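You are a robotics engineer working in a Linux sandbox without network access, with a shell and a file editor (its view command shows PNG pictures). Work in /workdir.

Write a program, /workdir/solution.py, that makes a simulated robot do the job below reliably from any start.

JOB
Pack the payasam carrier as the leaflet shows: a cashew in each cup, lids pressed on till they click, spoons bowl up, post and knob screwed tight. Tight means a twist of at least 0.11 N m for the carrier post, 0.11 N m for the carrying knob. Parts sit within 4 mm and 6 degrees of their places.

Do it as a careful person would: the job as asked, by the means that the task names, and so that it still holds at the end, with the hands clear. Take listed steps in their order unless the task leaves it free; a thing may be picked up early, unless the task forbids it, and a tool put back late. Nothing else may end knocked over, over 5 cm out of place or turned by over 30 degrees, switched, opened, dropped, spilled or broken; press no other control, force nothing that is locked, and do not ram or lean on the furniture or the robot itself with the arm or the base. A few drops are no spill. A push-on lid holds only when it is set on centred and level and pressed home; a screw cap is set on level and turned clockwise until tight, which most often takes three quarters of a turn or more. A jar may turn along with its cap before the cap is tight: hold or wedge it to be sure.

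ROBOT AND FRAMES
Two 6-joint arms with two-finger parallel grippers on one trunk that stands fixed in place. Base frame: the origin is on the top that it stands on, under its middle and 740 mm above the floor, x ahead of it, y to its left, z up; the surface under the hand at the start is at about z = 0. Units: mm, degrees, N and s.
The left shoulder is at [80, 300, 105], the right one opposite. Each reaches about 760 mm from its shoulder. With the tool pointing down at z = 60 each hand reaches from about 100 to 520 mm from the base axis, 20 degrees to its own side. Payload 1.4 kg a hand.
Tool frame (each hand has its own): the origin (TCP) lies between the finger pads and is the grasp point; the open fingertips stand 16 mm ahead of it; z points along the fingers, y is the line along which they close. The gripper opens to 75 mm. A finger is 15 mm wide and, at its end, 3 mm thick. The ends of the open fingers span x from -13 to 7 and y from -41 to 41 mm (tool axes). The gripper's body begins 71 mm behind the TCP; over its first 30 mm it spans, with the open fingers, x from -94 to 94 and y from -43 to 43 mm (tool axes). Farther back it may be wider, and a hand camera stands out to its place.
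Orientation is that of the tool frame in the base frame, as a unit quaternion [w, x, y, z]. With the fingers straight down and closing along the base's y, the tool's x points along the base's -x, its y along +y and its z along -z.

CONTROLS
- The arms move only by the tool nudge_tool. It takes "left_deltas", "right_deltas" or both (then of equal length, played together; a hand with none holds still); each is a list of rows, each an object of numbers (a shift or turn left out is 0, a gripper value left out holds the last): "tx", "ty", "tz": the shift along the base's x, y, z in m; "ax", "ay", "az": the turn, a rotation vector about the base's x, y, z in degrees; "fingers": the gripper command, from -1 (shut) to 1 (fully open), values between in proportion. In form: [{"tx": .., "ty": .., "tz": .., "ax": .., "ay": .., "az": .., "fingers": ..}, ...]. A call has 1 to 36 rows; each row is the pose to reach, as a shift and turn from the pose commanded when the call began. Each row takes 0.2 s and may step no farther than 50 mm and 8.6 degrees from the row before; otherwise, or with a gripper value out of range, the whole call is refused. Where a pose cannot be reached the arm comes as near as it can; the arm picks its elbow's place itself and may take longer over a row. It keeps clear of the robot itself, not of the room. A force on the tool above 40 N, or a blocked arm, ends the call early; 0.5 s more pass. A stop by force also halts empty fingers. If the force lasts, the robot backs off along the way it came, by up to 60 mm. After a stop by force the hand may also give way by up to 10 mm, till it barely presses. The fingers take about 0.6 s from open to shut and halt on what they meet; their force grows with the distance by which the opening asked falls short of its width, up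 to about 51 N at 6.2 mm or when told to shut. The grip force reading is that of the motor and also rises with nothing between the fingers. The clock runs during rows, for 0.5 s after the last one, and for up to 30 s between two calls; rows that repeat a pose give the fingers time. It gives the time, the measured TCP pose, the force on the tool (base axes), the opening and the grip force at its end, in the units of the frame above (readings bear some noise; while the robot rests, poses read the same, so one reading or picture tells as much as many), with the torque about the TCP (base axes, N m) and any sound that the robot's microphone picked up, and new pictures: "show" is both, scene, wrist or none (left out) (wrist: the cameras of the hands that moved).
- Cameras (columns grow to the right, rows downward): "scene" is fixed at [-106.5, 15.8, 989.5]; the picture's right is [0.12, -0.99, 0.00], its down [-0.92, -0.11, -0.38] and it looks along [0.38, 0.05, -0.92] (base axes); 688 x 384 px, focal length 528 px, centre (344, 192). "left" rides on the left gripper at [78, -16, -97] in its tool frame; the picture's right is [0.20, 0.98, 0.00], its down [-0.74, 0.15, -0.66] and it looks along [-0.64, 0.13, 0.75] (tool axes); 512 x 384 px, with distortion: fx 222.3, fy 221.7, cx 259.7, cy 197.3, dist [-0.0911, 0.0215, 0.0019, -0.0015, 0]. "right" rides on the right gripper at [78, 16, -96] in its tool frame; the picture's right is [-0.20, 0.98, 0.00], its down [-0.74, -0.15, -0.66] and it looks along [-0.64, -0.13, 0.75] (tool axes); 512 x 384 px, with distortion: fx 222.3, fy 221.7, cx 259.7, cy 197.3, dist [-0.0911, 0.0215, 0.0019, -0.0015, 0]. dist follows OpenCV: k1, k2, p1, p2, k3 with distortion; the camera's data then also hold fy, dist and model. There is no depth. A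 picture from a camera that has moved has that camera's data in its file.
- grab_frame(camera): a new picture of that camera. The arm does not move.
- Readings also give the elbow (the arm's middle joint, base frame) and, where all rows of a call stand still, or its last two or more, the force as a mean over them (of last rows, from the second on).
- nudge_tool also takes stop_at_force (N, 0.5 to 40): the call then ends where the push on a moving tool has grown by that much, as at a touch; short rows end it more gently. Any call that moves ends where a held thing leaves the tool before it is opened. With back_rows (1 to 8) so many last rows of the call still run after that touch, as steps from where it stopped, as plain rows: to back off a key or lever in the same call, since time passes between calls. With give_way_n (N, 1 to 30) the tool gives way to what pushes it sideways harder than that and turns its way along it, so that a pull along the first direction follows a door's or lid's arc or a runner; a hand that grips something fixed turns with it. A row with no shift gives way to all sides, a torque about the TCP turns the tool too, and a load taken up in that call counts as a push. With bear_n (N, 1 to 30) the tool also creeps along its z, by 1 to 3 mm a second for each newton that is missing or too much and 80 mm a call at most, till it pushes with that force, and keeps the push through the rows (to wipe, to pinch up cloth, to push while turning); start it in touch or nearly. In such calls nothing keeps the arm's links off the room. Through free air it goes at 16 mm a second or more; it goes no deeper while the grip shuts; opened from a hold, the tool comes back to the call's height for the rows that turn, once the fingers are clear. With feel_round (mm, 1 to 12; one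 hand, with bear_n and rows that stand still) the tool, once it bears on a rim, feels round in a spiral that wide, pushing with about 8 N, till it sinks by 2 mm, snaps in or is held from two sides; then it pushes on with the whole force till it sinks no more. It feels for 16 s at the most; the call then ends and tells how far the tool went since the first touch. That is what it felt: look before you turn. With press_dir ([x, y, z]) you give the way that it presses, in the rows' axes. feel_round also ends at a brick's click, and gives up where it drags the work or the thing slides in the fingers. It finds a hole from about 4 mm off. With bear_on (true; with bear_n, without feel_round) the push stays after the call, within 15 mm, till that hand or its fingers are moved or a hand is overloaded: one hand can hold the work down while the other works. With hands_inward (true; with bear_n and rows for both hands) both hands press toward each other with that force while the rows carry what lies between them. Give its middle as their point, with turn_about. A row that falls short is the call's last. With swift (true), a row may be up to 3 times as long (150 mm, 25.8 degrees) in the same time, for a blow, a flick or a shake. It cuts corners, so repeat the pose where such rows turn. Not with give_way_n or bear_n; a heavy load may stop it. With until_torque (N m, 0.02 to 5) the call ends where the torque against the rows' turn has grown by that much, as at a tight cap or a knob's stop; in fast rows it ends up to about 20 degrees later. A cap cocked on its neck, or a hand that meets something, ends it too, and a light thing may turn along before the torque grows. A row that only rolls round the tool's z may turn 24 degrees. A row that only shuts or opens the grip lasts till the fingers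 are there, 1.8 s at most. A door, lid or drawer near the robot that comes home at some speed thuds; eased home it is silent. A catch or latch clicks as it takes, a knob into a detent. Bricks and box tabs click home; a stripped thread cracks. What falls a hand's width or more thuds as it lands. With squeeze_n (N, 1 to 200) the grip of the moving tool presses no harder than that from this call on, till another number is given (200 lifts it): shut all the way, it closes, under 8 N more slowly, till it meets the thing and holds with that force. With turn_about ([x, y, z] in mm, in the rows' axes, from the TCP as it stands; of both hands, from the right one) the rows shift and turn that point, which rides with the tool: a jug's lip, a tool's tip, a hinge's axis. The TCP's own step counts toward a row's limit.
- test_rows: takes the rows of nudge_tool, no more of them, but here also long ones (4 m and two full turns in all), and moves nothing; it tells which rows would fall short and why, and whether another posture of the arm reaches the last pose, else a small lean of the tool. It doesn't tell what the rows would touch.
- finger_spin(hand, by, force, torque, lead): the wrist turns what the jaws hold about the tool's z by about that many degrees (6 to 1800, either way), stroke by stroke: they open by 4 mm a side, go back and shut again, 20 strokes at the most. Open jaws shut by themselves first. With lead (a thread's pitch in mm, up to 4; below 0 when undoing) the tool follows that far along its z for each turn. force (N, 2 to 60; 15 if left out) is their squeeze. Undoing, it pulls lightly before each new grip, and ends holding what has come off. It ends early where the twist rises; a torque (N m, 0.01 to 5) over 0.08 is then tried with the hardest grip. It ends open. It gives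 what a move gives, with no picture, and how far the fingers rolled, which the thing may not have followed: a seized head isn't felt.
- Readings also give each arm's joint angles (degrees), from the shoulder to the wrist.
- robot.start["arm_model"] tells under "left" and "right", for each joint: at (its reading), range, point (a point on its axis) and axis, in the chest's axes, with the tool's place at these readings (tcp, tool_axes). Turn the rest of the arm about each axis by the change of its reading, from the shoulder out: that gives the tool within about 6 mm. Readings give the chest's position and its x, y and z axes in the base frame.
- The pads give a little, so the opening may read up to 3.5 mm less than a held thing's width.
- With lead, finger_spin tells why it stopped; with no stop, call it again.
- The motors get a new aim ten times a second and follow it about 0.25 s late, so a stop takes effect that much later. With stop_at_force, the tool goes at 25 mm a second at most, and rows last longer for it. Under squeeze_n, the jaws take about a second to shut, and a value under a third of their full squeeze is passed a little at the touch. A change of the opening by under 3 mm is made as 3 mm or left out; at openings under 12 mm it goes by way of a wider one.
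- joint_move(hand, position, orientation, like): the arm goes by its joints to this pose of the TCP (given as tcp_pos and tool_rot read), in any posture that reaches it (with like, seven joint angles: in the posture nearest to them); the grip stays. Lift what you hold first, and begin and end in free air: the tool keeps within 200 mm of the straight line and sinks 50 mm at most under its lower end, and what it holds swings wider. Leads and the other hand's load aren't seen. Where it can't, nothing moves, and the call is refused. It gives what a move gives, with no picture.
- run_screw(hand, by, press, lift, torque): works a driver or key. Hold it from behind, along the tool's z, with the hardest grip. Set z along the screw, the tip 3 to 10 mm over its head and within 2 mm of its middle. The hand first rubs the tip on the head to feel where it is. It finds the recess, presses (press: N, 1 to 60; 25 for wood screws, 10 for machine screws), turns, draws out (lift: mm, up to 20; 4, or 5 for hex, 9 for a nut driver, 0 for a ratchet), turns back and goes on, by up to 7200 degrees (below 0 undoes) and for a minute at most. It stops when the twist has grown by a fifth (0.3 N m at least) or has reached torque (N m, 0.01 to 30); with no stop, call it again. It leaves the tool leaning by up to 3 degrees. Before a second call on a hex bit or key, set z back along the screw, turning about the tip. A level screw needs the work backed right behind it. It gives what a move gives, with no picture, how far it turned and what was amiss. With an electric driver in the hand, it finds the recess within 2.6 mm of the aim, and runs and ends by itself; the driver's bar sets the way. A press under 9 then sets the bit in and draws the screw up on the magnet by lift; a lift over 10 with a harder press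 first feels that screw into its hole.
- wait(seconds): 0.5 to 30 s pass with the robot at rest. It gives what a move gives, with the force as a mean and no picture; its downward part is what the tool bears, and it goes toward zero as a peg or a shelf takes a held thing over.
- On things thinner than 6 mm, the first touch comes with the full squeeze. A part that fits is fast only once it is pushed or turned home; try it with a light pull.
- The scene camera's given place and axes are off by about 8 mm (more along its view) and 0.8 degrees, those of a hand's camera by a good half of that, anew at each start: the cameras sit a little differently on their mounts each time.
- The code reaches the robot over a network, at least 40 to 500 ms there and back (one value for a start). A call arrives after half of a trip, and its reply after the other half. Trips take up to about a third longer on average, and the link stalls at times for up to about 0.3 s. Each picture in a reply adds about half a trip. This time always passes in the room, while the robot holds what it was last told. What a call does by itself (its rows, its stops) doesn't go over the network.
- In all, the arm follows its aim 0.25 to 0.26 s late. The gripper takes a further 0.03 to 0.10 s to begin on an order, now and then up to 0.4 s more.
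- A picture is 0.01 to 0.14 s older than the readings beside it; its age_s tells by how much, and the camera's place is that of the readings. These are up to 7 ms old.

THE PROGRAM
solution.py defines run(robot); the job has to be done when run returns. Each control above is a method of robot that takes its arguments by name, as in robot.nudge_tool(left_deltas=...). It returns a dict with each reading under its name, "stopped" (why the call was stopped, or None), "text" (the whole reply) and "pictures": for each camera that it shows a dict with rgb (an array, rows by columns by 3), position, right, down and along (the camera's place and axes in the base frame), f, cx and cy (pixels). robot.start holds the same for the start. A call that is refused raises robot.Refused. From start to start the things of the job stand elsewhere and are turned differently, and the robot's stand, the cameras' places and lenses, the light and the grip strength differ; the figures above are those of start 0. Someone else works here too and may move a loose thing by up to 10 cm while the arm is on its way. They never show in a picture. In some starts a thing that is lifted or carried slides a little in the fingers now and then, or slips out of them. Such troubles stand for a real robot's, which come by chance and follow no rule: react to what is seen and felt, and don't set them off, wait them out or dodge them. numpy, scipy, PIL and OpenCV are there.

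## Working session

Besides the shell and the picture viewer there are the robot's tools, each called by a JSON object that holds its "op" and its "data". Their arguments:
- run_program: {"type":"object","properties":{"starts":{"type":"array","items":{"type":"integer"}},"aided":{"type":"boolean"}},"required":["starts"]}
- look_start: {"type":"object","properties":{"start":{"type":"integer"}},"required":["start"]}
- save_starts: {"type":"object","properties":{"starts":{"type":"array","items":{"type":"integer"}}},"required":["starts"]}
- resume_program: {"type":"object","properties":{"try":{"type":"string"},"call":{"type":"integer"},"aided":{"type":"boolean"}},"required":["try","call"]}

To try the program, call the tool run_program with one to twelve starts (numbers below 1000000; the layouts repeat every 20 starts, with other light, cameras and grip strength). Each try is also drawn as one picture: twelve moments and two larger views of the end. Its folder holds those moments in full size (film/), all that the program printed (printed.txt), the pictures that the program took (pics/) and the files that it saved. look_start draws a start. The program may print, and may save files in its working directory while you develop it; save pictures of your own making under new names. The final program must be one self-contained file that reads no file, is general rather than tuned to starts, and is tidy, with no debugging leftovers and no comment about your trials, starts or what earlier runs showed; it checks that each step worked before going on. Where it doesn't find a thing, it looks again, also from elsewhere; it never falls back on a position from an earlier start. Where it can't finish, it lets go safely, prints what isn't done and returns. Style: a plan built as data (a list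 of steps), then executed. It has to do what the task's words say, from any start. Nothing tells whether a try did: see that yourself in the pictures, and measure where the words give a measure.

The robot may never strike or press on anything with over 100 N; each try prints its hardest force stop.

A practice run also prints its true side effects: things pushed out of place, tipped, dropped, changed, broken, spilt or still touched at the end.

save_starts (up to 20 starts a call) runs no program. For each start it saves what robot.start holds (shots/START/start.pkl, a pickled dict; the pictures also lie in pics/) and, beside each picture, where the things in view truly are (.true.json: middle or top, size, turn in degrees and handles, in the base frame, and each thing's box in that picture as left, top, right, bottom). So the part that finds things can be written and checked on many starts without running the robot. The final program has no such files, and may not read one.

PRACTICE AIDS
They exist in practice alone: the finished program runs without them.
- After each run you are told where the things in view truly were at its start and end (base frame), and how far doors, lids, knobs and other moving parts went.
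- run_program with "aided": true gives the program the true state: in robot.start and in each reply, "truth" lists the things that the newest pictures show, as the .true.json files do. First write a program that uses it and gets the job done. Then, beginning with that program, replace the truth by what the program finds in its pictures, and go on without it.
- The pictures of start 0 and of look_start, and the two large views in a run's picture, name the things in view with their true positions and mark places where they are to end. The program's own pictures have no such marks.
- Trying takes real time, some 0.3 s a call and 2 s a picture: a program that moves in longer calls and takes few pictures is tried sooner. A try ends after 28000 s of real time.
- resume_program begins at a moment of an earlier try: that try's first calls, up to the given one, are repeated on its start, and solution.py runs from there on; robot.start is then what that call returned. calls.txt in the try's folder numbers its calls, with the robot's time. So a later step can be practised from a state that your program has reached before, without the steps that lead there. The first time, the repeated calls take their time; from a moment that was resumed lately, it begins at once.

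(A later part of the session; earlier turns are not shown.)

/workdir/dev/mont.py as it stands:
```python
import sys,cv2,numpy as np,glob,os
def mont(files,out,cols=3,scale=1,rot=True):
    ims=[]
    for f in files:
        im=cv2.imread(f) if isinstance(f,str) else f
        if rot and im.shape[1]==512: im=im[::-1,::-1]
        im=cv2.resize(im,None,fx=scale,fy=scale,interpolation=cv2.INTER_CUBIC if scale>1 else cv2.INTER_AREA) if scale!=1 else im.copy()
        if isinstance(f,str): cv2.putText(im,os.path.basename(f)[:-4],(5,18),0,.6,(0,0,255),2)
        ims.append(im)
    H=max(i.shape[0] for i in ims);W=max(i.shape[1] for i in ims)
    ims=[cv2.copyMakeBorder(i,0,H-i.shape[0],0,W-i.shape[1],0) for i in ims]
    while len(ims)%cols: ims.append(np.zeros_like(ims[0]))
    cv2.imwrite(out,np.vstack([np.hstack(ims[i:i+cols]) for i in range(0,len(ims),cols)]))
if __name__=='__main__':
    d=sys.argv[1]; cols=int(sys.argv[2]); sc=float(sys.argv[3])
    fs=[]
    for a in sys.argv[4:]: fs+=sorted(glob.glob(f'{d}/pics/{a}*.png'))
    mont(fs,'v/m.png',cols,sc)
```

```bash
cd /workdir; cat src/d_room.py
```

```text
# -------------------------------------------------------------------- room

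WORK_AREA = ((90, 530), (-640, 640))
LEAFLET_WIDTH = 480


def resting(aside, height=0.1, yaw=0.0):
    """The doubt about a thing that stands level."""
    return spread(aside, aside, height, 0.1, 0.1, yaw)


def columns(shape):
    """Upright cylinders (x, y, top, radius) that together hold a shape."""
    found = []
    for piece in shape.pieces:
        if isinstance(piece, Lathe):
            found += [(*piece.at[:2], z, r) for r, z in piece.profile
                      if r > 0 and ((piece.profile >= (r, z)).all(1)).sum() == 1]
        else:
            found += [(x, y, z + r, 8) for x, y, z, r in piece.knots[::3]]
    return np.array(found)


def hand_cloud(arm, opening):
    """Points on the fingers, the gripper's body and the camera, in the tool frame, for one opening or several."""
    points = [(x, 25 * s, -68, s) for x in np.linspace(-94, 25, 11) for s in np.linspace(-1, 1, 11)]
    points += [(x, y, -82, 0) for x in (60, 78, 95) for y in (-6, 9, 23, 38)]
    for z in (14, 8, 2, -5, -14, -24, -35, -45, -55):
        back, thick = -6 - 0.88 * (14 - z), np.interp(z, (-55, -14, 14), (25, 7.5, 3))
        points += [(x, s * y, z, s) for x in np.linspace(back, 6.5, int(2.6 - back / 9))
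                   for y in (0, thick) for s in (-1, 1)]
    points = np.array(points)
    return (points[:, :3] + np.multiply.outer(opening / 2, np.outer(points[:, 3], (0, 1, 0)))) * [1, -arm.side, 1]


class Room:
    """What is known of the table: the things on it, and how to see them and keep clear of them."""

    def __init__(self, robot):
        self.robot, self.belief, self.bodies = robot, Belief(), []
        self.arms = [Arm(robot, name, self.belief) for name in ('left', 'right')]
        for arm in self.arms:
            arm.team = self.arms
        self.carrier, self.trays, self.leaflet = None, [], None

    def add(self, kind, local, cov, parent=None):
        self.bodies.append(Body(self.belief, kind, local, cov, parent))
        return self.bodies[-1]

    def forget(self, bodies):
        for body in bodies:
            self.bodies.remove(body)

    def all(self, kind):
        return [body for body in self.bodies if body.kind is kind]

    def aboard(self, body):
        """Whether this is the carrier or something that rides on it."""
        return isinstance(body, Body) and (body is self.carrier or self.aboard(body.parent))

    def sees_carrier(self, shot):
        """Whether a shot shows the carrier, with all that rides on it, where it is thought to be."""
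        fits = [fit for body, fit in shot.fits.items() if fit and self.aboard(body)]
        return sum(fit.support * fit.length for fit in fits) > 0.27 * max(sum(fit.length for fit in fits), 150)

    def other(self, arm):
        return self.arms[arm is self.arms[0]]

    def snap(self, arm):
        return Shot(self.robot.grab_frame(camera=arm.name)['pictures'][arm.name], arm.camera.pose())

    def see_fingers(self, arm):
        """Learns from the fingers' outline how the camera sits on the hand."""
        shot = self.snap(arm)
        shape = Shape(*(Wire(np.c_[edge, np.zeros(len(edge))], inner=(0, 0, 0)) for edge in arm.finger_edges()))
        about = apply(arm.pose(), shape.middle)
        rows = arm.motion(about) - arm.camera.motion(about)
        fit = match(shot, shape, arm.pose(), rows @ self.belief.cov @ rows.T)
        if fit.support > 0.4:
            self.belief.update(rows, fit.weight, fit.pull)
        return fit.support > 0.4

    def look(self, arm, doubts=None):
        """Takes a picture and follows every known thing in it, the most telling one first.

        doubts gives, for things that may have shifted, how far to look round them.
        """
        shot, doubts = self.snap(arm), doubts or {}
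        shot.arm, shot.fits = arm, {}
        shot.free[278:] = 0
        for edge in arm.finger_edges():
            shot.blot(shot.free, apply(arm.pose(), edge), 3)
        eye, other = shot.camera[:3, 3], self.other(arm)
        cloud, beside = hand_cloud(other, other.width), apply(inv(other.pose()), eye)[1]
        for part in (cloud[:, 2] < -60, (cloud[:, 2] > -60) & (cloud[:, 1] * beside > 0)):
            points = apply(other.pose(), cloud[part])
            if apply(inv(shot.camera), points)[:, 2].min() > 40:
                shot.blot(shot.free, points, 1)
        for body in sorted(self.bodies, key=lambda b: norm(b.middle() - eye) / b.kind.shape.size):
            if norm(body.middle() - eye) < 290 + 2 * body.kind.shape.size and not body.squashed:
                self.follow(shot, body, doubts.get(body))
        shot.camera = arm.camera.pose()
        return shot

    def screens(self, shot, body):
        """The shapes and poses of the other things that may hide this one."""
        eye, middle, found = shot.camera[:3, 3], body.middle(), []
        for other in self.bodies:
            if other is not body and len(other.kind.shape.bands):
                offset, ray = other.middle() - eye, middle - eye
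                nearest = ray * np.clip(offset @ ray / (ray @ ray), 0, 1)
                if norm(offset - nearest) < other.kind.shape.size + body.kind.shape.size:
                    found.append((other.kind.shape, other.pose()))
        return found

    def sight(self, shot, body):
        """How the state moves a thing, about its middle, relative to the shot's camera."""
        shot.camera = shot.arm.camera.pose()
        return body.motion(body.middle()) - shot.arm.camera.motion(body.middle())

    def follow(self, shot, body, doubt=None):
        """Fits a thing's outline in the newest shot and takes the result in if it is clear."""
        rows, sway, kind = self.sight(shot, body), body.sway(body.middle()), body.kind
        cov, screens = rows @ self.belief.cov @ rows.T, self.screens(shot, body)
        fit = match(shot, kind.shape, body.pose(), cov, screens)
        if doubt is not None:
            twists, rest = guesses(doubt)
            cov, least, best = cov + sway @ rest @ sway.T, max(kind.clear, fit.support + 0.08 if fit else 0), None
            for twist in twists:
                wide = match(shot, kind.shape, body.base() @ twisted(body.local, twist), cov, screens)
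                if (wide and wide.support > least and wide.share > 0.3 - 0.1 * (kind is CARRIER)
                        and wide.twist @ solve(cov, wide.twist) < 14):
                    fit, least, best = wide, wide.support, twist
            if best is not None:
                body.correct(best)
                self.belief.loosen(body, rest)
                rows = self.sight(shot, body)
        shot.fits[body] = fit
        if fit and fit.support > kind.clear:
            if body.parent is shot.arm:
                depth = np.r_[body.middle() - shot.camera[:3, 3], 0, 0, 0] * 0.7 / kind.shape.size
                fit.soften(np.outer(depth, depth))
            self.belief.update(rows, fit.weight, fit.pull)
            body.misses = 0
        elif fit and fit.share > 0.5 and fit.support < 0.6 * kind.clear:
            body.misses += 1

    def catch_carrier(self, shot):
        """Finds the carrier anew, in a shot whose camera may still stand far from where it is thought."""
        aboard = [body for body in self.bodies if self.aboard(body)]
        score, pose = self.search(CARRIER, [shot], 1, aboard)[0]
        if score < 0.08:
            return False
        about = apply(pose, CARRIER.shape.middle)
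        rows, flow = shot.arm.camera.motion(about), shot.flow(about[None], about)[0] / 5
        cov = rows @ self.belief.cov @ rows.T + resting(60, yaw=7)
        cov = cov - cov @ flow.T @ solve(flow @ cov @ flow.T + np.eye(2), flow @ cov)
        before = bearing(self.carrier.pose()[:3, 0]) if self.carrier else 0
        poses = frame(pose[:3, 3], spin(before + np.arange(-45, 45, 15.)))
        fits = [match(shot, CARRIER.shape, pose, cov, seed=k) for k, pose in enumerate(poses)]
        pose, fit = max(zip(poses, fits), key=lambda pair: pair[1].support if pair[1] else 0)
        if not fit or fit.support < CARRIER.clear * (0.7 if len(aboard) > 2 else 1):
            return False
        self.carrier = self.carrier or self.add(CARRIER, pose, resting(60))
        self.carrier.attach(None, pose, resting(60, yaw=7))
        self.belief.update(self.sight(shot, self.carrier), fit.weight / 4, fit.pull / 4)
        self.belief.loosen(self.carrier, resting(4, yaw=1))
        self.belief.loosen(shot.arm, spread(*[0.1] * 3, *[0.4] * 3, *[0] * 21))
        self.follow(shot, self.carrier)
        return shot.shows(self.carrier)

    def evidence(self, shot, kind, places, blur):
        """How much a shot speaks for a thing at each of these nearby places and each of its turns."""
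        eye, centre = shot.camera[:3, 3], places.mean(0)
        distance, shape = norm(centre - eye), kind.shape
        scores, weights = np.zeros((2, len(kind.yaws), len(places)))
        if distance > 400 + shape.size or not shot.free[shot.index(shot.project(places + shape.middle))].any():
            return scores, weights
        for k, axes in enumerate(spin(np.array(kind.yaws, float))):
            spots = shot.index(shot.project(places[:, None] + kind.patch @ axes.T))
            shown, (mean, scale) = shot.unexplained[spots], kind.tint
            alike = np.exp(-0.5 * np.square((shot.tint[spots] - mean) / scale).sum(2))
            alike = (alike * shown).sum(1) / np.maximum(shown.sum(1), 1)
            weights[k] = shown.mean(1) ** 2 * (250 / distance) ** 2
            likely = alike > 0.1
            if likely.any():
                near = (eye - centre) @ axes
                points, tangents, normals = shape.outline(near, max(3, shape.size / 10))
                keep = np.flatnonzero(~shape.hides(points + 0.3 * normals, near))
                points, tangents = (v[keep[::len(keep) // 90 + 1]] @ axes.T for v in (points, tangents))
                spots = shot.index(shot.project(places[likely, None] + points))
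                shown, bins = shot.unexplained[spots], shot.across(centre + points, tangents)[2]
                edge = (shot.ridge(blur, bins, spots) * shown).sum(1) / (shown.sum(1) + 3)
                scores[k, likely] = (edge + 0.03) * np.sqrt(alike[likely]) * blur
        return scores, weights

    def search(self, kind, shots, count, ignore=()):
        """The likeliest free places for things of a kind, as (score, pose), best first."""
        step = float(np.clip(round(kind.shape.radius / 10), 2, 6))
        xs, ys = (np.arange(*ends, step) for ends in WORK_AREA)
        grid = np.stack(np.broadcast_arrays(xs[:, None], ys, 0.), -1)
        grid[..., 2] = self.floor(grid)
        total, weight = np.zeros((2, len(kind.yaws), len(xs), len(ys)), np.float32)
        tile, known = int(90 / step), [b for b in self.bodies if b.kind is not STAND and b not in ignore]
        for shot in shots:
            shot.unexplained = shot.free.copy()
            for body in known:
                shot.blot(shot.unexplained, apply(body.pose(), body.kind.shape.cloud), 1)
            scores, weights = np.zeros((2, *total.shape), np.float32)
            for i in range(0, len(xs), tile):
                for j in range(0, len(ys), tile):
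                    part = grid[i:i + tile, j:j + tile]
                    found = self.evidence(shot, kind, part.reshape(-1, 3), 3 if kind is CARRIER else 1)
                    cell = np.s_[:, i:i + tile, j:j + tile]
                    scores[cell], weights[cell] = (f.reshape(-1, *part.shape[:2]) for f in found)
            total += weights * np.array([cv2.dilate(s, np.ones((3, 3))) + s for s in scores]) / 2
            weight += weights
        score, best = total / (weight + 0.4), []
        if kind is SPOON:
            score *= self.floor(grid, STAND_FOOT) > 0
        taken = [(body.place(), body.kind.shape) for body in known]
        for _ in range(count):
            for place, shape in taken:
                apart = max(shape.radius, min(shape.height, kind.shape.height) / 3) + 0.7 * kind.shape.radius
                score[:, norm((grid - place)[..., :2], axis=2) < apart] = -1
            k, i, j = np.unravel_index(score.argmax(), score.shape)
            best.append((score[k, i, j], frame(grid[i, j], spin(float(kind.yaws[k])))))
            taken = [(grid[i, j], kind.shape)]
        return best

    def backing(self, kind, pose, cov, shots, ignore):
        """How well a thing's outline fits, over all the shots that would show it at this pose."""
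        screens = [(body.kind.shape, body.pose()) for body in self.bodies
                   if len(body.kind.shape.bands) and norm(body.place() - pose[:3, 3]) < 150 and body not in ignore]
        fits = [match(shot, kind.shape, pose, cov, screens) for shot in shots
                if norm(shot.camera[:3, 3] - pose[:3, 3]) < 420]
        fits = [fit for fit in fits if fit and fit.share > 0.5]
        return sum(fit.support * fit.length ** 2 for fit in fits) / (sum(fit.length ** 2 for fit in fits) + 1)

    def find_trays(self, shots):
        """The trays, as the rectangles round what looks teal from above."""
        xs, ys = (np.arange(low - 40, high + 40, 2.) for low, high in WORK_AREA)
        grid = np.stack(np.broadcast_arrays(xs[:, None], ys, TRAY_RIM - 2), -1)
        teal = weight = 1e-3
        for shot in shots:
            spots = shot.index(shot.project(grid))
            near = shot.free[spots] * (250 / norm(grid - shot.camera[:3, 3], axis=2)) ** 4
            teal, weight = teal + near * (shot.tint[spots][..., 0] < -0.2), weight + near
        mask = cv2.morphologyEx(np.uint8((teal / weight > 0.5) & (weight > 0.05)), cv2.MORPH_OPEN, np.ones((4, 4)))
        self.trays = []
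        for contour in cv2.findContours(mask, cv2.RETR_EXTERNAL, cv2.CHAIN_APPROX_SIMPLE)[0]:
            if cv2.contourArea(contour) > 2500:
                (x, y), size, yaw = cv2.minAreaRect(np.float32(grid[contour[:, 0, 1], contour[:, 0, 0], :2]))
                self.trays.append((frame((x, y, 0), spin(yaw)), np.divide(size, 2)))

    def floor(self, points, inset=0):
        """The height of what things stand on: a tray, at least this far from its rim, or the table."""
        inside = np.zeros(points.shape[:-1], bool)
        for pose, half in self.trays:
            inside |= (abs(apply(inv(pose), points)[..., :2]) < half - inset).all(-1)
        return inside * TRAY_FLOOR

    def rims(self):
        """Upright cylinders (x, y, top, radius) along the trays' rims."""
        found = [np.zeros((0, 4))]
        for pose, half in self.trays:
            corners = (half - 0.5) * [(1, 1), (-1, 1), (-1, -1), (1, -1), (1, 1)]
            rim = np.vstack([np.linspace(a, b, 60) for a, b in zip(corners, corners[1:])])
            found.append(np.c_[apply(pose, np.c_[rim, [TRAY_RIM] * len(rim)]), [3.5] * len(rim)])
        return np.vstack(found)

    def nearest_rim(self, place):
        """How far a place is from the nearest rim, and the way off it."""
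        gaps = (place - self.rims()[:, :3]) * [1, 1, 0]
        near = norm(gaps, axis=1) + 1
        return near.min(initial=999), unit(near ** -4 @ gaps)

    def obstacles(self, ignore=()):
        """Such cylinders round the rims and all that is not in a hand."""
        found = [self.rims()]
        for body in self.bodies:
            if body not in ignore and not isinstance(body.parent, Arm):
                own = columns(body.kind.shape)
                found.append(np.c_[apply(body.pose(), own[:, :3]), own[:, 3]])
        return np.vstack(found)

    def clearance(self, poses, cloud, ignore=(), wall=True):
        """For each tool pose, how far these points of the hand stay from the things on the table."""
        points = apply(poses.reshape(-1, 4, 4), cloud).astype(np.float32)
        clear = np.minimum(np.where(cloud[..., 2] < -20, points[..., 2] - TRAY_FLOOR, 20), 20)
        if wall and self.leaflet is not None:
            x, y, z = np.moveaxis(points - self.leaflet, -1, 0)
            clear = np.minimum(clear, np.maximum(0.25 * z - x, abs(y) - LEAFLET_WIDTH / 2))
        order = np.argsort(points[..., 2], axis=None)
        flat, clear = points.reshape(-1, 3)[order], clear.ravel()
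        for x, y, top, radius in self.obstacles(ignore):
            count = np.searchsorted(flat[:, 2], top + 20)
            low = flat[:count]
            gaps = np.maximum(np.hypot(low[:, 0] - x, low[:, 1] - y) - radius, low[:, 2] - top)
            clear[order[:count]] = np.minimum(clear[order[:count]], gaps)
        return clear.reshape(len(points), -1).min(1)

    def course(self, arm, goal, opening=None):
        """Postures that lift the hand as far as needed, swing it over and lower it to a pose."""
        cloud = hand_cloud(arm, max(arm.width, opening or 0))
        if arm.held:
            cloud = np.vstack([cloud, apply(arm.held.local, arm.held.kind.shape.cloud)])
        ends = arm.pose(), goal
        for lift in range(0, 200, 15):
            level = max(end[2, 3] for end in ends) + lift
            heights = [np.linspace(0, level - end[2, 3], int((level - end[2, 3]) / 25 + 1.95)) for end in ends]
            rise, fall = (arm.reaching(raised(end, height), roughly=True) for end, height in zip(ends, heights))
            swing = np.linspace(rise[-1], fall[-1], int(abs(rise[-1] - fall[-1]).max() / 1.5) + 2)
            poses = arm.truly(swing)[0]
            if self.clearance(poses, cloud, wall=False).min() > 14 and not arm.grazes(apply(poses, cloud)):
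                break
        corner = [rise[-1]] if len(rise) > 1 else []
        return np.array([*rise[1:], *corner, *fall[::-1]])

    def travel(self, arm, goal, opening=None, pace=30):
        arm.drive(self.course(arm, goal, opening), pace, opening)

    def view(self, arm, place, yaw, tilt, doubts=None):
        self.travel(arm, frame(place, pointing(yaw, tilt)), None if arm.held else FULL_OPENING, pace=40)
        return self.look(arm, doubts)
```

```bash
cd /workdir; cat src/c_arm.py; cat src/z_dev.py
```

```text
# -------------------------------------------------------------------- arms

JOINTS = [0, 1, 3, 4, 5, 6]
FRICTION_LAG = np.array([0.22, 0.5, 0.45, 0.28, 0.35, 0.35])
STICKING_LAG = np.array([0.5, 1.0, 0.9, 0.7, 0.8, 0.8])
WOBBLE = np.array([0.07, 0.08, 0.08, 0.15, 0.15, 0.15])
HAND_BONES = [(-46, -45, -85), (-46, 45, -85), (70, 0, -97), (-20, 0, -85), (0, 0, 0)]


class Chain:
    """An arm's nominal kinematics, for many postures at once."""

    def __init__(self, model, chest):
        self.zero = np.array(model['at'])[JOINTS]
        self.low, self.high = np.array(model['range'])[JOINTS].T + [[0, 0, 20, 0, 0, 0], [0] * 6]
        self.axes = unit(np.array(model['axis'])[JOINTS])
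        self.points = np.array(model['point'])[JOINTS] + chest
        self.tool = frame(np.array(model['tcp']) + chest,
                          Rotation.from_matrix(np.transpose(model['tool_axes'])).as_matrix())

    def links(self, joints):
        """The tool's pose, and each joint's axis with a point on it."""
        pose, axes, points = frame(np.zeros(joints.shape[:-1] + (3,))), [], []
        for j, (axis, point) in enumerate(zip(self.axes, self.points)):
            axes.append(pose[..., :3, :3] @ axis)
            points.append(pose[..., :3, :3] @ point + pose[..., :3, 3])
            a, skew = (joints[..., j, None, None] - self.zero[j]) * RAD, np.cross(np.eye(3), axis)
            rotation = np.eye(3) + np.sin(a) * skew + (1 - np.cos(a)) * (skew @ skew)
            pose = pose @ frame(point - rotation @ point, rotation)
        return pose @ self.tool, np.stack(axes, -2), np.stack(points, -2)

    def forward(self, joints):
        """The tool's pose, and its twist for one degree of each joint."""
        pose, axes, points = self.links(joints)
        moves = np.concatenate([np.cross(axes, pose[..., None, :3, 3] - points) * RAD, axes], -1)
        return pose, moves.swapaxes(-1, -2)

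    def bones(self, joints):
        """For each of some postures, points along the forearm, the wrist and the hand."""
        pose, _, points = self.links(joints)
        ends = np.concatenate([points[:, 2:], apply(pose, HAND_BONES)], 1)
        return np.concatenate(np.linspace(ends[:, :-1], ends[:, 1:], 6), 1)

    def inverse(self, goals):
        """Elbow-up postures for these tool poses, and whether each one gets there."""
        heading = bearing(goals[:, :3, 3] - self.points[0])
        joints = np.tile([0, 15, 90, 65, 90, 0.], (len(goals), 1))
        joints[:, 0] = heading * self.axes[0, 2]
        joints[:, 5] = wrapped(bearing(goals[:, :3, 1]) - 90 - heading) * np.sign(self.axes[5, 2])
        scale = np.array([1, 1, 1, 3.5, 3.5, 3.5])
        for _ in range(20):
            pose, moves = self.forward(joints)
            error, moves = between(pose, goals) * scale, moves * scale[:, None]
            if abs(error).max() < 0.02:
                break
            back = moves.transpose(0, 2, 1)
            joints = joints + np.clip(solve(back @ moves + 0.01 * np.eye(6), back @ error[..., None])[..., 0], -15, 15)
        return joints, norm(error, axis=1) < 1


class Arm:
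    """One arm: its readings, an estimate of how they err, and moves that allow for friction.

    A joint truly stands off its reading by a fixed offset, a sag under gravity,
    the play in its gears and a wobble that changes as it moves.
    """

    def __init__(self, robot, name, belief):
        self.robot, self.name, self.belief = robot, name, belief
        self.side = 1 if name == 'left' else -1
        self.chain = Chain(robot.start['arm_model'][name], np.array(robot.start['chest position']))
        self.errors = np.array([[0] * 6, [0, 1, 0.3, 1, 0, 0], [0.14, 0.04, 0.04, 0.04, 0.06, 0.08], [0] * 6])
        self.shift, self.slack, self.lag = np.zeros(3), np.zeros(6), np.zeros(6)
        self.joints, self.held = np.array(robot.start[name + '_joint angles'])[JOINTS], None
        self.clicked, self.hindered, self.team = False, False, [self]
        offset, sag, play, shift = (0.8, 0.8, 0.8, 3.5, 3.5, 4), (0, 0.5, 0.4, 0.6, 0.6, 0), [0.07] * 6, [12] * 3
        belief.enrol(self, spread(*offset, *sag, *play, *WOBBLE, *shift))
        self.read(robot.start)
        belief.update(self.motion(self.place())[:3], np.eye(3) / 25, (self.reading[:3, 3] - self.place()) / 25)
        mirror = np.diag([1., -self.side, 1, 1])
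        self.camera = Body(belief, None, mirror @ CAMERA_MOUNT @ np.diag([-self.side, 1, 1, 1]),
                           spread(3.5, 2.5, 4.5, 0.3, 0.3, 0.3), self)

    def read(self, reply):
        w, x, y, z = reply[self.name + '_tool_rot']
        self.reading = frame(reply[self.name + '_tcp_pos'], Rotation.from_quat([x, y, z, w]).as_matrix())
        joints = np.array(reply[self.name + '_joint angles'])[JOINTS]
        pose, moves = self.chain.forward(joints)
        joints = joints + solve(moves.T @ moves + spread(*[2] * 6), moves.T @ between(pose, self.reading))
        moved, self.joints = joints - self.joints, joints
        self.width = reply[self.name + '_grip_width']
        self.clicked = self.clicked or any(sound in str(reply.get('heard')) for sound in ('snap', 'click'))
        self.slack = np.clip(self.slack + moved / 0.15, -1, 1)
        self.lag = self.lag - moved
        kept = np.exp(-abs(moved) / 6 - norm(moved) / 30)
        wobble = np.arange(18, 24) + self.slot.start
        self.errors[3] *= kept
        self.belief.cov[wobble] *= kept[:, None]
        self.belief.cov[:, wobble] *= kept
        self.belief.cov[wobble, wobble] += (1 - kept ** 2) * WOBBLE ** 2
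        self.known = None

    def correct(self, change):
        self.errors, self.shift = self.errors + change[:24].reshape(4, 6), self.shift + change[24:]
        self.known = None

    def factors(self, joints):
        """What the offset, sag, play and wobble of each joint are multiplied by."""
        pose, moves = self.chain.forward(joints)
        sink = 120 * np.cross(moves[..., 3:, :], pose[..., :3, 2:3], axis=-2)[..., 2, :] - moves[..., 2, :] / RAD
        return np.stack(np.broadcast_arrays(1, sink / 300, -self.slack, 1), -2)

    def truly(self, joints):
        pose, moves = self.chain.forward(joints + (self.factors(joints) * self.errors).sum(-2))
        return frame(self.shift) @ pose, moves

    def pose(self):
        self.known = self.known or self.truly(self.joints)
        return self.known[0]

    def place(self):
        return self.pose()[:3, 3]

    def motion(self, point):
        moves = lever(point - self.place()) @ self.known[1]
        rows = np.zeros((6, len(self.belief.cov)))
        rows[:, self.slot] = np.hstack([moves * f for f in self.factors(self.joints)] + [np.eye(6, 3)])
        return rows

    def heading(self, point):
        return bearing(point - self.chain.points[0])

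    def grazes(self, points):
        """Whether any of these points is next to the arm's own shoulder."""
        return ((norm((points - self.chain.points[0])[..., :2], axis=-1) < 80) & (points[..., 2] < 165)).any()

    def postures(self, goals):
        """Joint readings at which the tool truly has these poses, and their distance from the limits."""
        joints, solved = self.chain.inverse(frame(-self.shift) @ goals.reshape(-1, 4, 4))
        joints = joints - (self.factors(joints) * self.errors).sum(-2)
        margin = np.minimum(joints - self.chain.low, self.chain.high - joints).min(1)
        return joints, np.where(solved, margin, -99)

    def reaching(self, goals, roughly=False):
        """Postures for these poses, the tool leant outward or inward as far as it takes to get there."""
        goals = goals.reshape(-1, 4, 4)
        axes = spin(self.heading(goals[:, :3, 3])) @ [0, -1, 0]
        tilts = np.r_[0:50:2.5, -2.5:-35:-2.5]
        leant = np.array([frame(goals[:, :3, 3], turn(axes * t) @ goals[:, :3, :3]) for t in tilts])
        joints, margin = self.postures(leant)
        fits = margin.reshape(len(tilts), -1) > 1.5
        if not (roughly or fits.any(0).all()):
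            raise Trouble(f'a place is out of the {self.name} arm\'s reach')
        joints = joints.reshape(len(tilts), -1, 6)[fits.argmax(0), np.arange(len(goals))]
        return np.clip(joints, self.chain.low + 1.5, self.chain.high - 1.5)

    def edging(self, point, shift):
        """A posture that moves a point of the tool a little aside, if possible by the two joints that stick least."""
        moves = lever(apply(self.pose(), point) - self.place()) @ self.known[1]
        joints = self.joints.copy()
        joints[[0, 3]] += solve(moves[:2, [0, 3]], shift[:2])
        return joints if joints[3] < self.chain.high[3] - 1 else self.reaching(frame(shift) @ self.pose())

    def finger_edges(self):
        return [(np.array(edge) + [0, s * self.width / 2, 0]) * [1, -self.side, 1]
                for s, edge in zip((1, -1), FINGER_EDGES)]

    def drive(self, path, pace=30, opening=None, pressing=False, **options):
        """Runs through postures, this many mm a row, and returns the last reply."""
        postures, lag, commands = [self.joints], self.lag, []
        for goal in np.reshape(path, (-1, 6)):
            gap = between(*self.chain.forward(np.array([postures[-1], goal]))[0])
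            count = int(max(norm(gap[:3]) / pace, norm(gap[3:]) / 5.5)) + 1
            way = np.sign(goal - postures[-1]) * (abs(goal - postures[-1]) > 0.06)
            ahead = np.clip(way * lag, FRICTION_LAG, STICKING_LAG if count == 1 else FRICTION_LAG)
            lag = np.where(way, way * ahead, np.clip(lag, -STICKING_LAG, STICKING_LAG))
            postures += list(np.linspace(postures[-1], goal, count + 1)[1:])
            commands += [posture + lag for posture in postures[-count:]]
        reply = self.command(commands, opening, **options)
        if reply['stopped'] and not options:
            raise Trouble(f'the {self.name} arm was stopped: {reply["stopped"]}')
        if not pressing:
            self.lag = np.clip(self.lag, -STICKING_LAG, STICKING_LAG)
        return reply

    def rows(self, aims, opening=None):
        """Joint aims as the rows of a call, counted from the first of them."""
        fingers = {} if opening is None else {'fingers': float(np.clip(2 * opening / FULL_OPENING - 1, -1, 1))}
        poses = self.chain.forward(np.array(aims))[0]
        twists = between(poses[0], poses[1:]) * [0.001, 0.001, 0.001, 1, 1, 1]
        return {self.name + '_deltas':
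                [dict(zip(('tx', 'ty', 'tz', 'ax', 'ay', 'az'), map(float, t)), **fingers) for t in twists]}

    def command(self, commands, opening=None, **options):
        """Sends joint aims, with as many between them as the rows' limits ask for."""
        aims = [self.joints + self.lag]
        for aim in commands:
            gap = between(*self.chain.forward(np.array([aims[-1], aim]))[0])
            aims += list(np.linspace(aims[-1], aim, int(max(norm(gap[:3]) / 45, norm(gap[3:]) / 8)) + 2)[1:])
        for first in range(0, len(aims) - 1, 36):
            batch = aims[first:first + 37]
            reply = self.robot.nudge_tool(**self.rows(batch, opening), **options)
            self.lag = batch[-1] - self.joints
            for arm in self.team:
                arm.read(reply)
            self.hindered = self.hindered or 'other arm' in reply['text']
            if reply['stopped'] or 'bear_n' in options:
                self.lag = np.zeros(6)
            if reply['stopped']:
                break
        return reply

    def allows(self, goal, opening):
        """Whether the robot, which keeps its hands off its own body, lets the tool come down to this pose."""
        outward = (goal[:3, 3] - self.chain.points[0]) * [1, 1, 0]
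        if norm(outward) > 190:
            return True
        if abs(self.width - opening) > 4:
            self.grip(opening)
        shifts = np.outer((100, -5, -5), unit(outward)) + np.outer((70, 35, -6), UP)
        aims = [self.joints + self.lag, *self.reaching(frame(shifts) @ goal, roughly=True)]
        return 'robot\'s body' not in self.robot.test_rows(**self.rows(aims))['text']

    def grip(self, opening, **options):
        return self.command([self.joints + self.lag], opening, **options)

    def rise(self, height):
        """Goes straight up, however far below the tool its aim has been pressing."""
        start = self.pose()
        for _ in range(6):
            left = start[2, 3] + height - self.place()[2]
            if left < 4:
                break
            self.drive(self.reaching(raised(start, height - np.linspace(left, 0, int(left / 12) + 2)[1:]), True), 10)

    def descend(self, goal):
        """Goes down to a pose, or until the fingertips rest just short of it."""
        for most in (np.inf, 6, 4):
            self.drive(self.reaching(goal), 4)
            short = (apply(self.pose(), TIP) - apply(goal, TIP))[2]
            if short < 1.2:
                return
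            if short > most:
                raise Trouble(f'something is under the {self.name} hand\'s fingers')

    def settle(self, goal, tolerance, point=(0, 0, 0), pace=12):
        """Homes in on a nearby pose until a point of the tool is this close to its place."""
        balked = 0
        for attempt in range(8):
            error = between(self.pose(), goal)
            error[:3] = apply(goal, point) - apply(self.pose(), point)
            aside = norm(error[:2])
            level = abs(error[2]) < max(1.2, tolerance) and norm(error[3:]) < max(1.1, tolerance)
            if level and aside < tolerance + 0.08 * attempt:
                break
            before = apply(self.pose(), point)
            self.drive(self.edging(point, error[:3]) if level and aside < 3 else self.reaching(goal), pace)
            gain = (apply(self.pose(), point) - before) @ unit(error[:3])
            balked = balked + 1 if norm(error[:3]) > 3.5 and gain < 0.25 * norm(error[:3]) else 0
            if balked == 3:
                raise Trouble(f'something is in the {self.name} hand\'s way')


import pickle as _pk, time as _tm, traceback as _tb, io as _io
class _Rec:
    def __init__(s, robot):
        s._r, s.log, s.start, s.Refused, s.base = robot, [], robot.start, robot.Refused, 0
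    def __getattr__(s, name):
        if name.startswith('_'): raise AttributeError(name)
        f = getattr(s._r, name)
        def call(**kw):
            rep = f(**kw); keep = dict(rep)
            if rep.get('pictures'):
                keep['pictures'] = {c: {**p, 'rgb': None} for c, p in rep['pictures'].items()}
            s.log.append((name, kw, keep))
            odd = [l for l in rep['text'].split('\n') if l and not l.startswith(('left_', 'right_', 'left joints', 'right joints', 'time', 'chest', 'pic', 'truth'))]
            key = ' '.join(odd)[:60]; same = key == getattr(s, '_key', None) and 'reach' in key; s._key = key
            if name not in ('grab_frame', 'test_rows') and (rep['stopped'] or odd) and not same: say('  !', ' | '.join(odd)[:300], [k for k in rep if 'sound' in k or 'heard' in k])
            return rep
        return call
_KINDS = {k.name: k for k in list(globals().values()) if isinstance(k, Kind)}
_CLS = {k: v for k, v in globals().items() if isinstance(v, type) and v.__module__ == __name__}
def say(*a):
    with open('trace.txt', 'a') as f: print(REC.base + len(REC.log), *a, file=f)
def _dump(obj, name):
    class P(_pk.Pickler):
        def persistent_id(s, o):
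            if isinstance(o, Kind): return 'K' + o.name
            if isinstance(o, _Rec): return 'R'
            if isinstance(o, Step): return 'S%d' % PLAN.index(o)
            if isinstance(o, type) and _CLS.get(o.__name__) is o: return 'C' + o.__name__
    with open(name, 'wb') as f: P(f).dump(obj)
def _load(name):
    class U(_pk.Unpickler):
        def persistent_load(s, p): return REC if p == 'R' else PLAN[int(p[1:])] if p[0] == 'S' else (_KINDS if p[0] == 'K' else _CLS)[p[1:]]
    return U(open(name, 'rb')).load()
def ckpt(job, name=''):
    n = REC.base + len(REC.log); _dump(job, f'ck_{n}.pkl'); say('CKPT', name)
def resume(run, n):
    REC.base = n; job = _load(f'/workdir/runs/{run}/ck_{n}.pkl')
    for k, v in dict(done=list(job.packed), tried=[], undo=None).items(): job.__dict__.setdefault(k, v)
    return job
def truth(name, near):
    for n, kw, r in REC.log[::-1]:
        if n == 'grab_frame' and r.get('truth'):
            c = [t for t in r['truth'] if name in t['name']]
            if c:
                t = min(c, key=lambda t: norm(np.array(t['centre']) - near)); return t['centre'], t['tilt'], t['yaw']
            return
_NAMES = dict(cup='payasam cup', lid='cup lid', post='carrier post', knob='knob', washer='washer', plate='keeper', spoon='spoon', cashew='cashew')
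_CAR = [None]
def _err(room, b):
    c = truth('carrier base', 0); _CAR[0] = c = c or _CAR[0]
    t = truth(_NAMES[b.kind.name], b.middle())
    if not (t and c and room.carrier): return ''
    e = b.middle() - room.carrier.middle() - (np.array(t[0]) - c[0])
    return f'ERR{e.round(0)} {t[1]}/{lean(b.pose()):.0f}' if norm(e) < 40 else ''
def _true(job, step):
    b = job.packed.get(step); c = truth('carrier base', 0) or _CAR[0]
    t = b and truth(_NAMES[b.kind.name], b.middle())
    if t and c:
        at = np.array(step.at, float) + (step.on.at if step.on else 0)
        d = np.array(t[0]) - apply(frame(np.array(c[0]) * [1, 1, 0], spin(wrapped(c[2], 90))), at)
        say('TRUE', b.kind.name, d[:2].round(1), t[0][2], 'tilt', t[1], 'yaw', round(wrapped(t[2] - c[2], 90)))
def finish(job):
    for step in PLAN:
        if step not in job.done and not job.attempt(step): break
    job.leave(); print('done', len(job.done))
_attempt = Job.attempt
def _attempt2(self, step):
    if not self.done and not self.packed: ckpt(self, 'survey')
    say('STEP', PLAN.index(step), step.text); r = _attempt(self, step); _true(self, step); ckpt(self, f'after {PLAN.index(step)} {r}'); return r
Job.attempt = _attempt2
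def _draw(room, shot, s=1.5):
    im = cv2.resize(np.clip((shot.image / 20) ** 2 - 8, 0, 255).astype(np.uint8)[:, :, ::-1], None, fx=s, fy=s, interpolation=cv2.INTER_CUBIC); tx = []
    for b, f in shot.fits.items():
        P = outline(shot, b.kind.shape, b.pose(), room.screens(shot, b), 4)[0]
        if not len(P) or not f: continue
        U = shot.project(P)
        for u, v in U: cv2.circle(im, (int((u + .5) * s * 16 - 8), int((v + .5) * s * 16 - 8)), 7, (0, 255, 0) if f.support > b.kind.clear else (0, 0, 255), -1, cv2.LINE_AA, 4)
    im = im[::-1, ::-1].copy(); n = REC.base + len(REC.log)
    cv2.putText(im, str(n), (5, 20), 0, .7, (0, 0, 255), 2); cv2.imwrite(f'o_{n:04d}.jpg', im, [1, 88])
_look = Room.look
def _look2(self, arm, doubts=None):
    before = {b: b.local.copy() for b in self.bodies}; p0 = arm.place()
    shot = _look(self, arm, doubts); _draw(self, shot)
    say('  look', arm.name[0], (arm.place() - p0).round(1), *[f'{b.kind.name}:{f.support:.2f}/{f.share:.1f}' + (f'>{between(before[b], b.local).round(1)}' if norm(between(before[b], b.local)) > 1 else '') for b, f in shot.fits.items() if f and (b in (doubts or {}) or b is arm.held or b is self.carrier or f.support < b.kind.clear and f.share > .5 or norm(between(before[b], b.local)) > 3)], *[_err(self, a.held) for a in self.arms if a.held])
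    return shot
Room.look = _look2
_read = Arm.read
def _read2(self, reply):
    self.force, self.torque = (np.array(reply[self.name + k]) for k in ('_ft_force', '_ft_torque')); _read(self, reply)
Arm.read = _read2
_settle = Arm.settle
def _settle2(self, goal, tolerance, point=(0, 0, 0), *a, **k):
    n = len(REC.log); e0 = apply(self.pose(), point) - apply(goal, point); r = _settle(self, goal, tolerance, point, *a, **k)
    say('  settle', len(REC.log) - n, e0.round(1), '->', (apply(self.pose(), point) - apply(goal, point)).round(1), between(goal, self.pose())[3:].round(1)); return r
Arm.settle = _settle2
_run = run
def run(robot):
    np.set_printoptions(suppress=True, linewidth=200)
    rec, t0, c0 = _Rec(robot), _tm.time(), _tm.process_time()
    globals()['REC'] = rec
    try: globals().get('experiment', _run)(rec)
    except Exception: say(_tb.format_exc()); print(_tb.format_exc()[-600:])
    _pk.dump((dict(robot.start), rec.log), open('log.pkl', 'wb'))
    print('real', round(_tm.time() - t0), 'cpu', round(_tm.process_time() - c0))
```

```bash
cd /workdir; ls runs/047_start100 | head -20; cat runs/047_start100/printed.txt; sed -n 735,790p runs/047_start100/calls.txt | cut -c1-200; ls runs/047_start100/pics | grep -E "^7[4-7].*png"
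```

```text
calls.txt
film
film.png
pics
printed.txt
solution.py
washer on the post: the right arm was stopped: stopped in row 4 (right hand): the held thing left the tool; the commanded pose is now the measured one
washer on the post: no washer was found
Not done: washer on the post; knob screwed on the post; spoon in tube 1; spoon in tube 2; spoon in tube 3; spoon in tube 4
735 1079.3 s nudge_tool
736 1080.4 s nudge_tool
737 1080.5 s grab_frame
738 1085.6 s nudge_tool
739 1085.7 s grab_frame
740 1091.2 s nudge_tool
741 1091.4 s grab_frame
742 1091.7 s grab_frame
743 1093.2 s nudge_tool
744 1094.3 s nudge_tool
745 1094.4 s grab_frame
746 1094.7 s grab_frame
747 1095.8 s nudge_tool
748 1096.6 s nudge_tool
749 1097.4 s nudge_tool
750 1098.8 s nudge_tool
751 1103.3 s nudge_tool
752 1103.4 s grab_frame
753 1103.7 s grab_frame
754 1104.9 s nudge_tool
755 1105.8 s nudge_tool
756 1105.9 s grab_frame
757 1106.2 s grab_frame
758 1107.2 s nudge_tool
759 1108.0 s nudge_tool
760 1109.7 s nudge_tool
761 1110.5 s nudge_tool
762 1111.7 s nudge_tool
763 1112.5 s nudge_tool
764 1113.5 s nudge_tool
765 1115.0 s nudge_tool
766 1119.9 s nudge_tool
767 1122.3 s nudge_tool
768 1122.5 s grab_frame
769 1125.1 s nudge_tool
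770 1125.2 s grab_frame
771 1127.8 s nudge_tool
772 1128.0 s grab_frame
773 1131.7 s nudge_tool
774 1135.6 s nudge_tool
775 1135.7 s grab_frame
776 1137.4 s nudge_tool
777 1137.5 s grab_frame
778 1139.3 s nudge_tool
779 1139.4 s grab_frame
780 1140.9 s nudge_tool
781 1141.1 s grab_frame
782 1143.0 s nudge_tool
783 1143.2 s grab_frame
784 1144.9 s nudge_tool
785 1145.0 s grab_frame
786 1146.6 s nudge_tool
787 1146.7 s grab_frame
788 1148.3 s nudge_tool
789 1148.4 s grab_frame
790 1151.6 s nudge_tool
742_right.png
747_right.png
749_right.png
751_right.png
752_left.png
754_right.png
756_left.png
763_right.png
764_left.png
766_right.png
767_left.png
771_right.png
774_right.png
779_right.png
```

```bash
cd /workdir; cat runs/047_start111/printed.txt; sed -n 1,303p src/a_geo.py | grep -n "Kind(" -A3 | head -80
```

```text
washer on the post: the washer is not where it was
washer on the post: the right arm was stopped: stopped in row 7 (right hand): the held thing left the tool; the commanded pose is now the measured one
spoon in tube 4: the spoon does not sit right
The carrier is packed.
255:CARRIER = Kind(
256-    'carrier',
257-    Shape(Lathe([(95.8, 0), (95.8, DECK), (0, DECK)], smooth=[0]),
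258-          Lathe([(3.6, DECK), (3.6, STUD_TOP), (0, STUD_TOP)]),
--
262:POST = Kind(
263-    'post', Shape(Lathe([(8.75, 0), (8.75, 60.6), (3.7, 60.6), (3.7, 90.5), (2.9, 92), (0, 92)], smooth=[3])),
264-    patch=patch(3, 10, 55), tint=MIRROR, clear=0.22, tips=32, width=17.5, squeeze=50)
265:CUP = Kind(
266-    'cup', Shape(Lathe([(21.4, 0), (25.8, 52.9), (26.1, 54.6), (24, 54.6), (24.5, 39.6), (0, 39.6)], smooth=[1])),
267-    count=4, patch=patch(10, 48, 48), tint=PAYASAM, tips=34, width=51)
268:CASHEW = Kind(
269-    'cashew',
270-    Shape(Beads([(8.4 * c, 8.4 * s - 4.5, 4.5, 4.55 - 1.6 * c ** 6) for c, s in zip(*arc(12, 168, 13))])),
271-    count=4, patch=np.c_[np.transpose(arc(25, 155, 6)) * 8.4 - (0, 4.5), [5.5] * 6], tint=NUT,
--
273:LID = Kind(
274-    'lid', Shape(Lathe([(28.7, 0), (28.7, 11.8), (0, 11.8)])),
275-    count=4, patch=patch(22, 12, 12), tint=ORANGE, tips=1.8, width=57.5, squeeze=30)
276:PLATE = Kind(
277-    'plate', Shape(Lathe([(47.3, 0), (47.3, 4), (10, 1.6), (10, 11.6), (4.3, 11.6), (4.3, 0)], smooth=[0, 5])),
278-    patch=patch(40, 2, 2), tips=3.2, width=20, squeeze=40)
279:WASHER = Kind(
280-    'washer', Shape(Lathe([(11, 0), (11, 7.8), (4, 7.8), (4, 0)], smooth=[3])),
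281-    patch=patch(8.5, 7, 7), tint=CREAM, width=22, give=7, squeeze=5)
282:KNOB = Kind(
283-    'knob', Shape(Lathe([(12.3, 0), (9.7, 18.9), (16.4, 25.7), (16.4, 36.8), (0, 40)], smooth=[1])),
284-    patch=patch(9, 15, 36), tint=BLACK, clear=0.24, tips=22, width=35, squeeze=30)
285:SPOON = Kind(
286-    'spoon',
287-    Shape(Wire([(-1.5, 9 * c, BOWL + 15.4 * s, 1) for c, s in zip(*arc(-74, 254, 28))], (-1.5, 0, BOWL)),
288-          *(Wire([(0, s * y, z, 1) for y, z in ((1.4, 71), (2.4, 45), (2.9, 25), (2.9, 8), (2.6, 1))], (0, 0, 25))
--
292:STAND = Kind('stand', Shape(Lathe([(7.1, 0), (7.1, 35), (6, 35), (6, 0)], smooth=[2, 3])))
293-
294-# The right hand as seen by its camera; the left one is its mirror image.
295-CAMERA_MOUNT = frame((78.2, 16.1, -97.2), Rotation.from_matrix(
```

```bash
cd /workdir; python3 dev/mont.py runs/047_start100 4 1.0 747_right 749_right 751_right 752_left 754_right 756_left 763_right 764_left 766_right 767_left 779_right 2>&1 | tail -2
```

```text
(no output)
```

View /workdir/v/m.png

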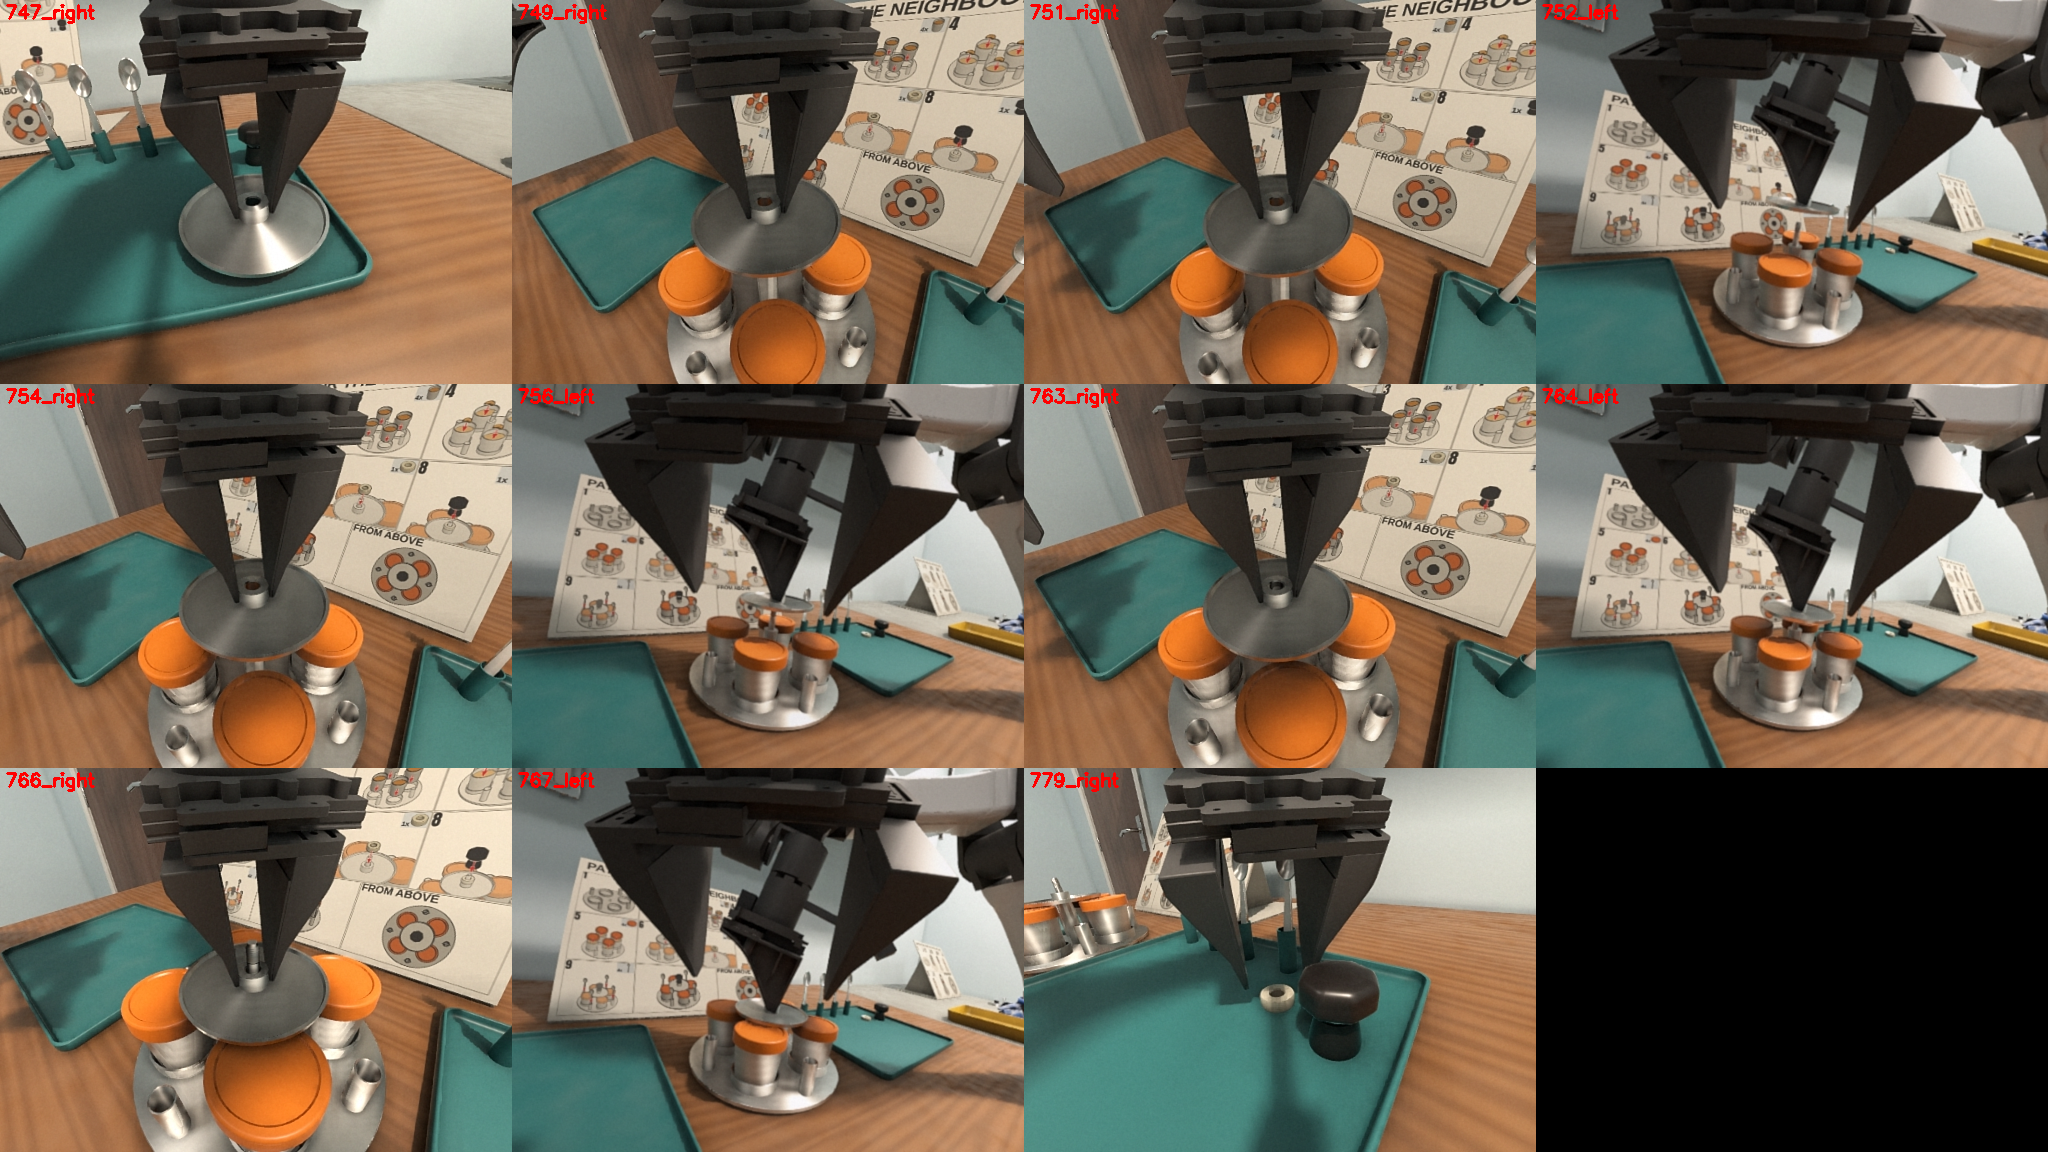

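```bash
cd /workdir; L=$(ls runs/047_start100/pics | grep -E "^(7[89]|8[0-3]).*png" | head -16 | sed 's/.png//'); echo $L; python3 dev/mont.py runs/047_start100 4 1.0 $L 2>&1 | tail -2
```

```text
789_right 791_right 793_right 794_left 797_right 798_left 805_right 806_left 809_right 810_left 821_left 823_left 825_left 828_right 830_right 832_right
```

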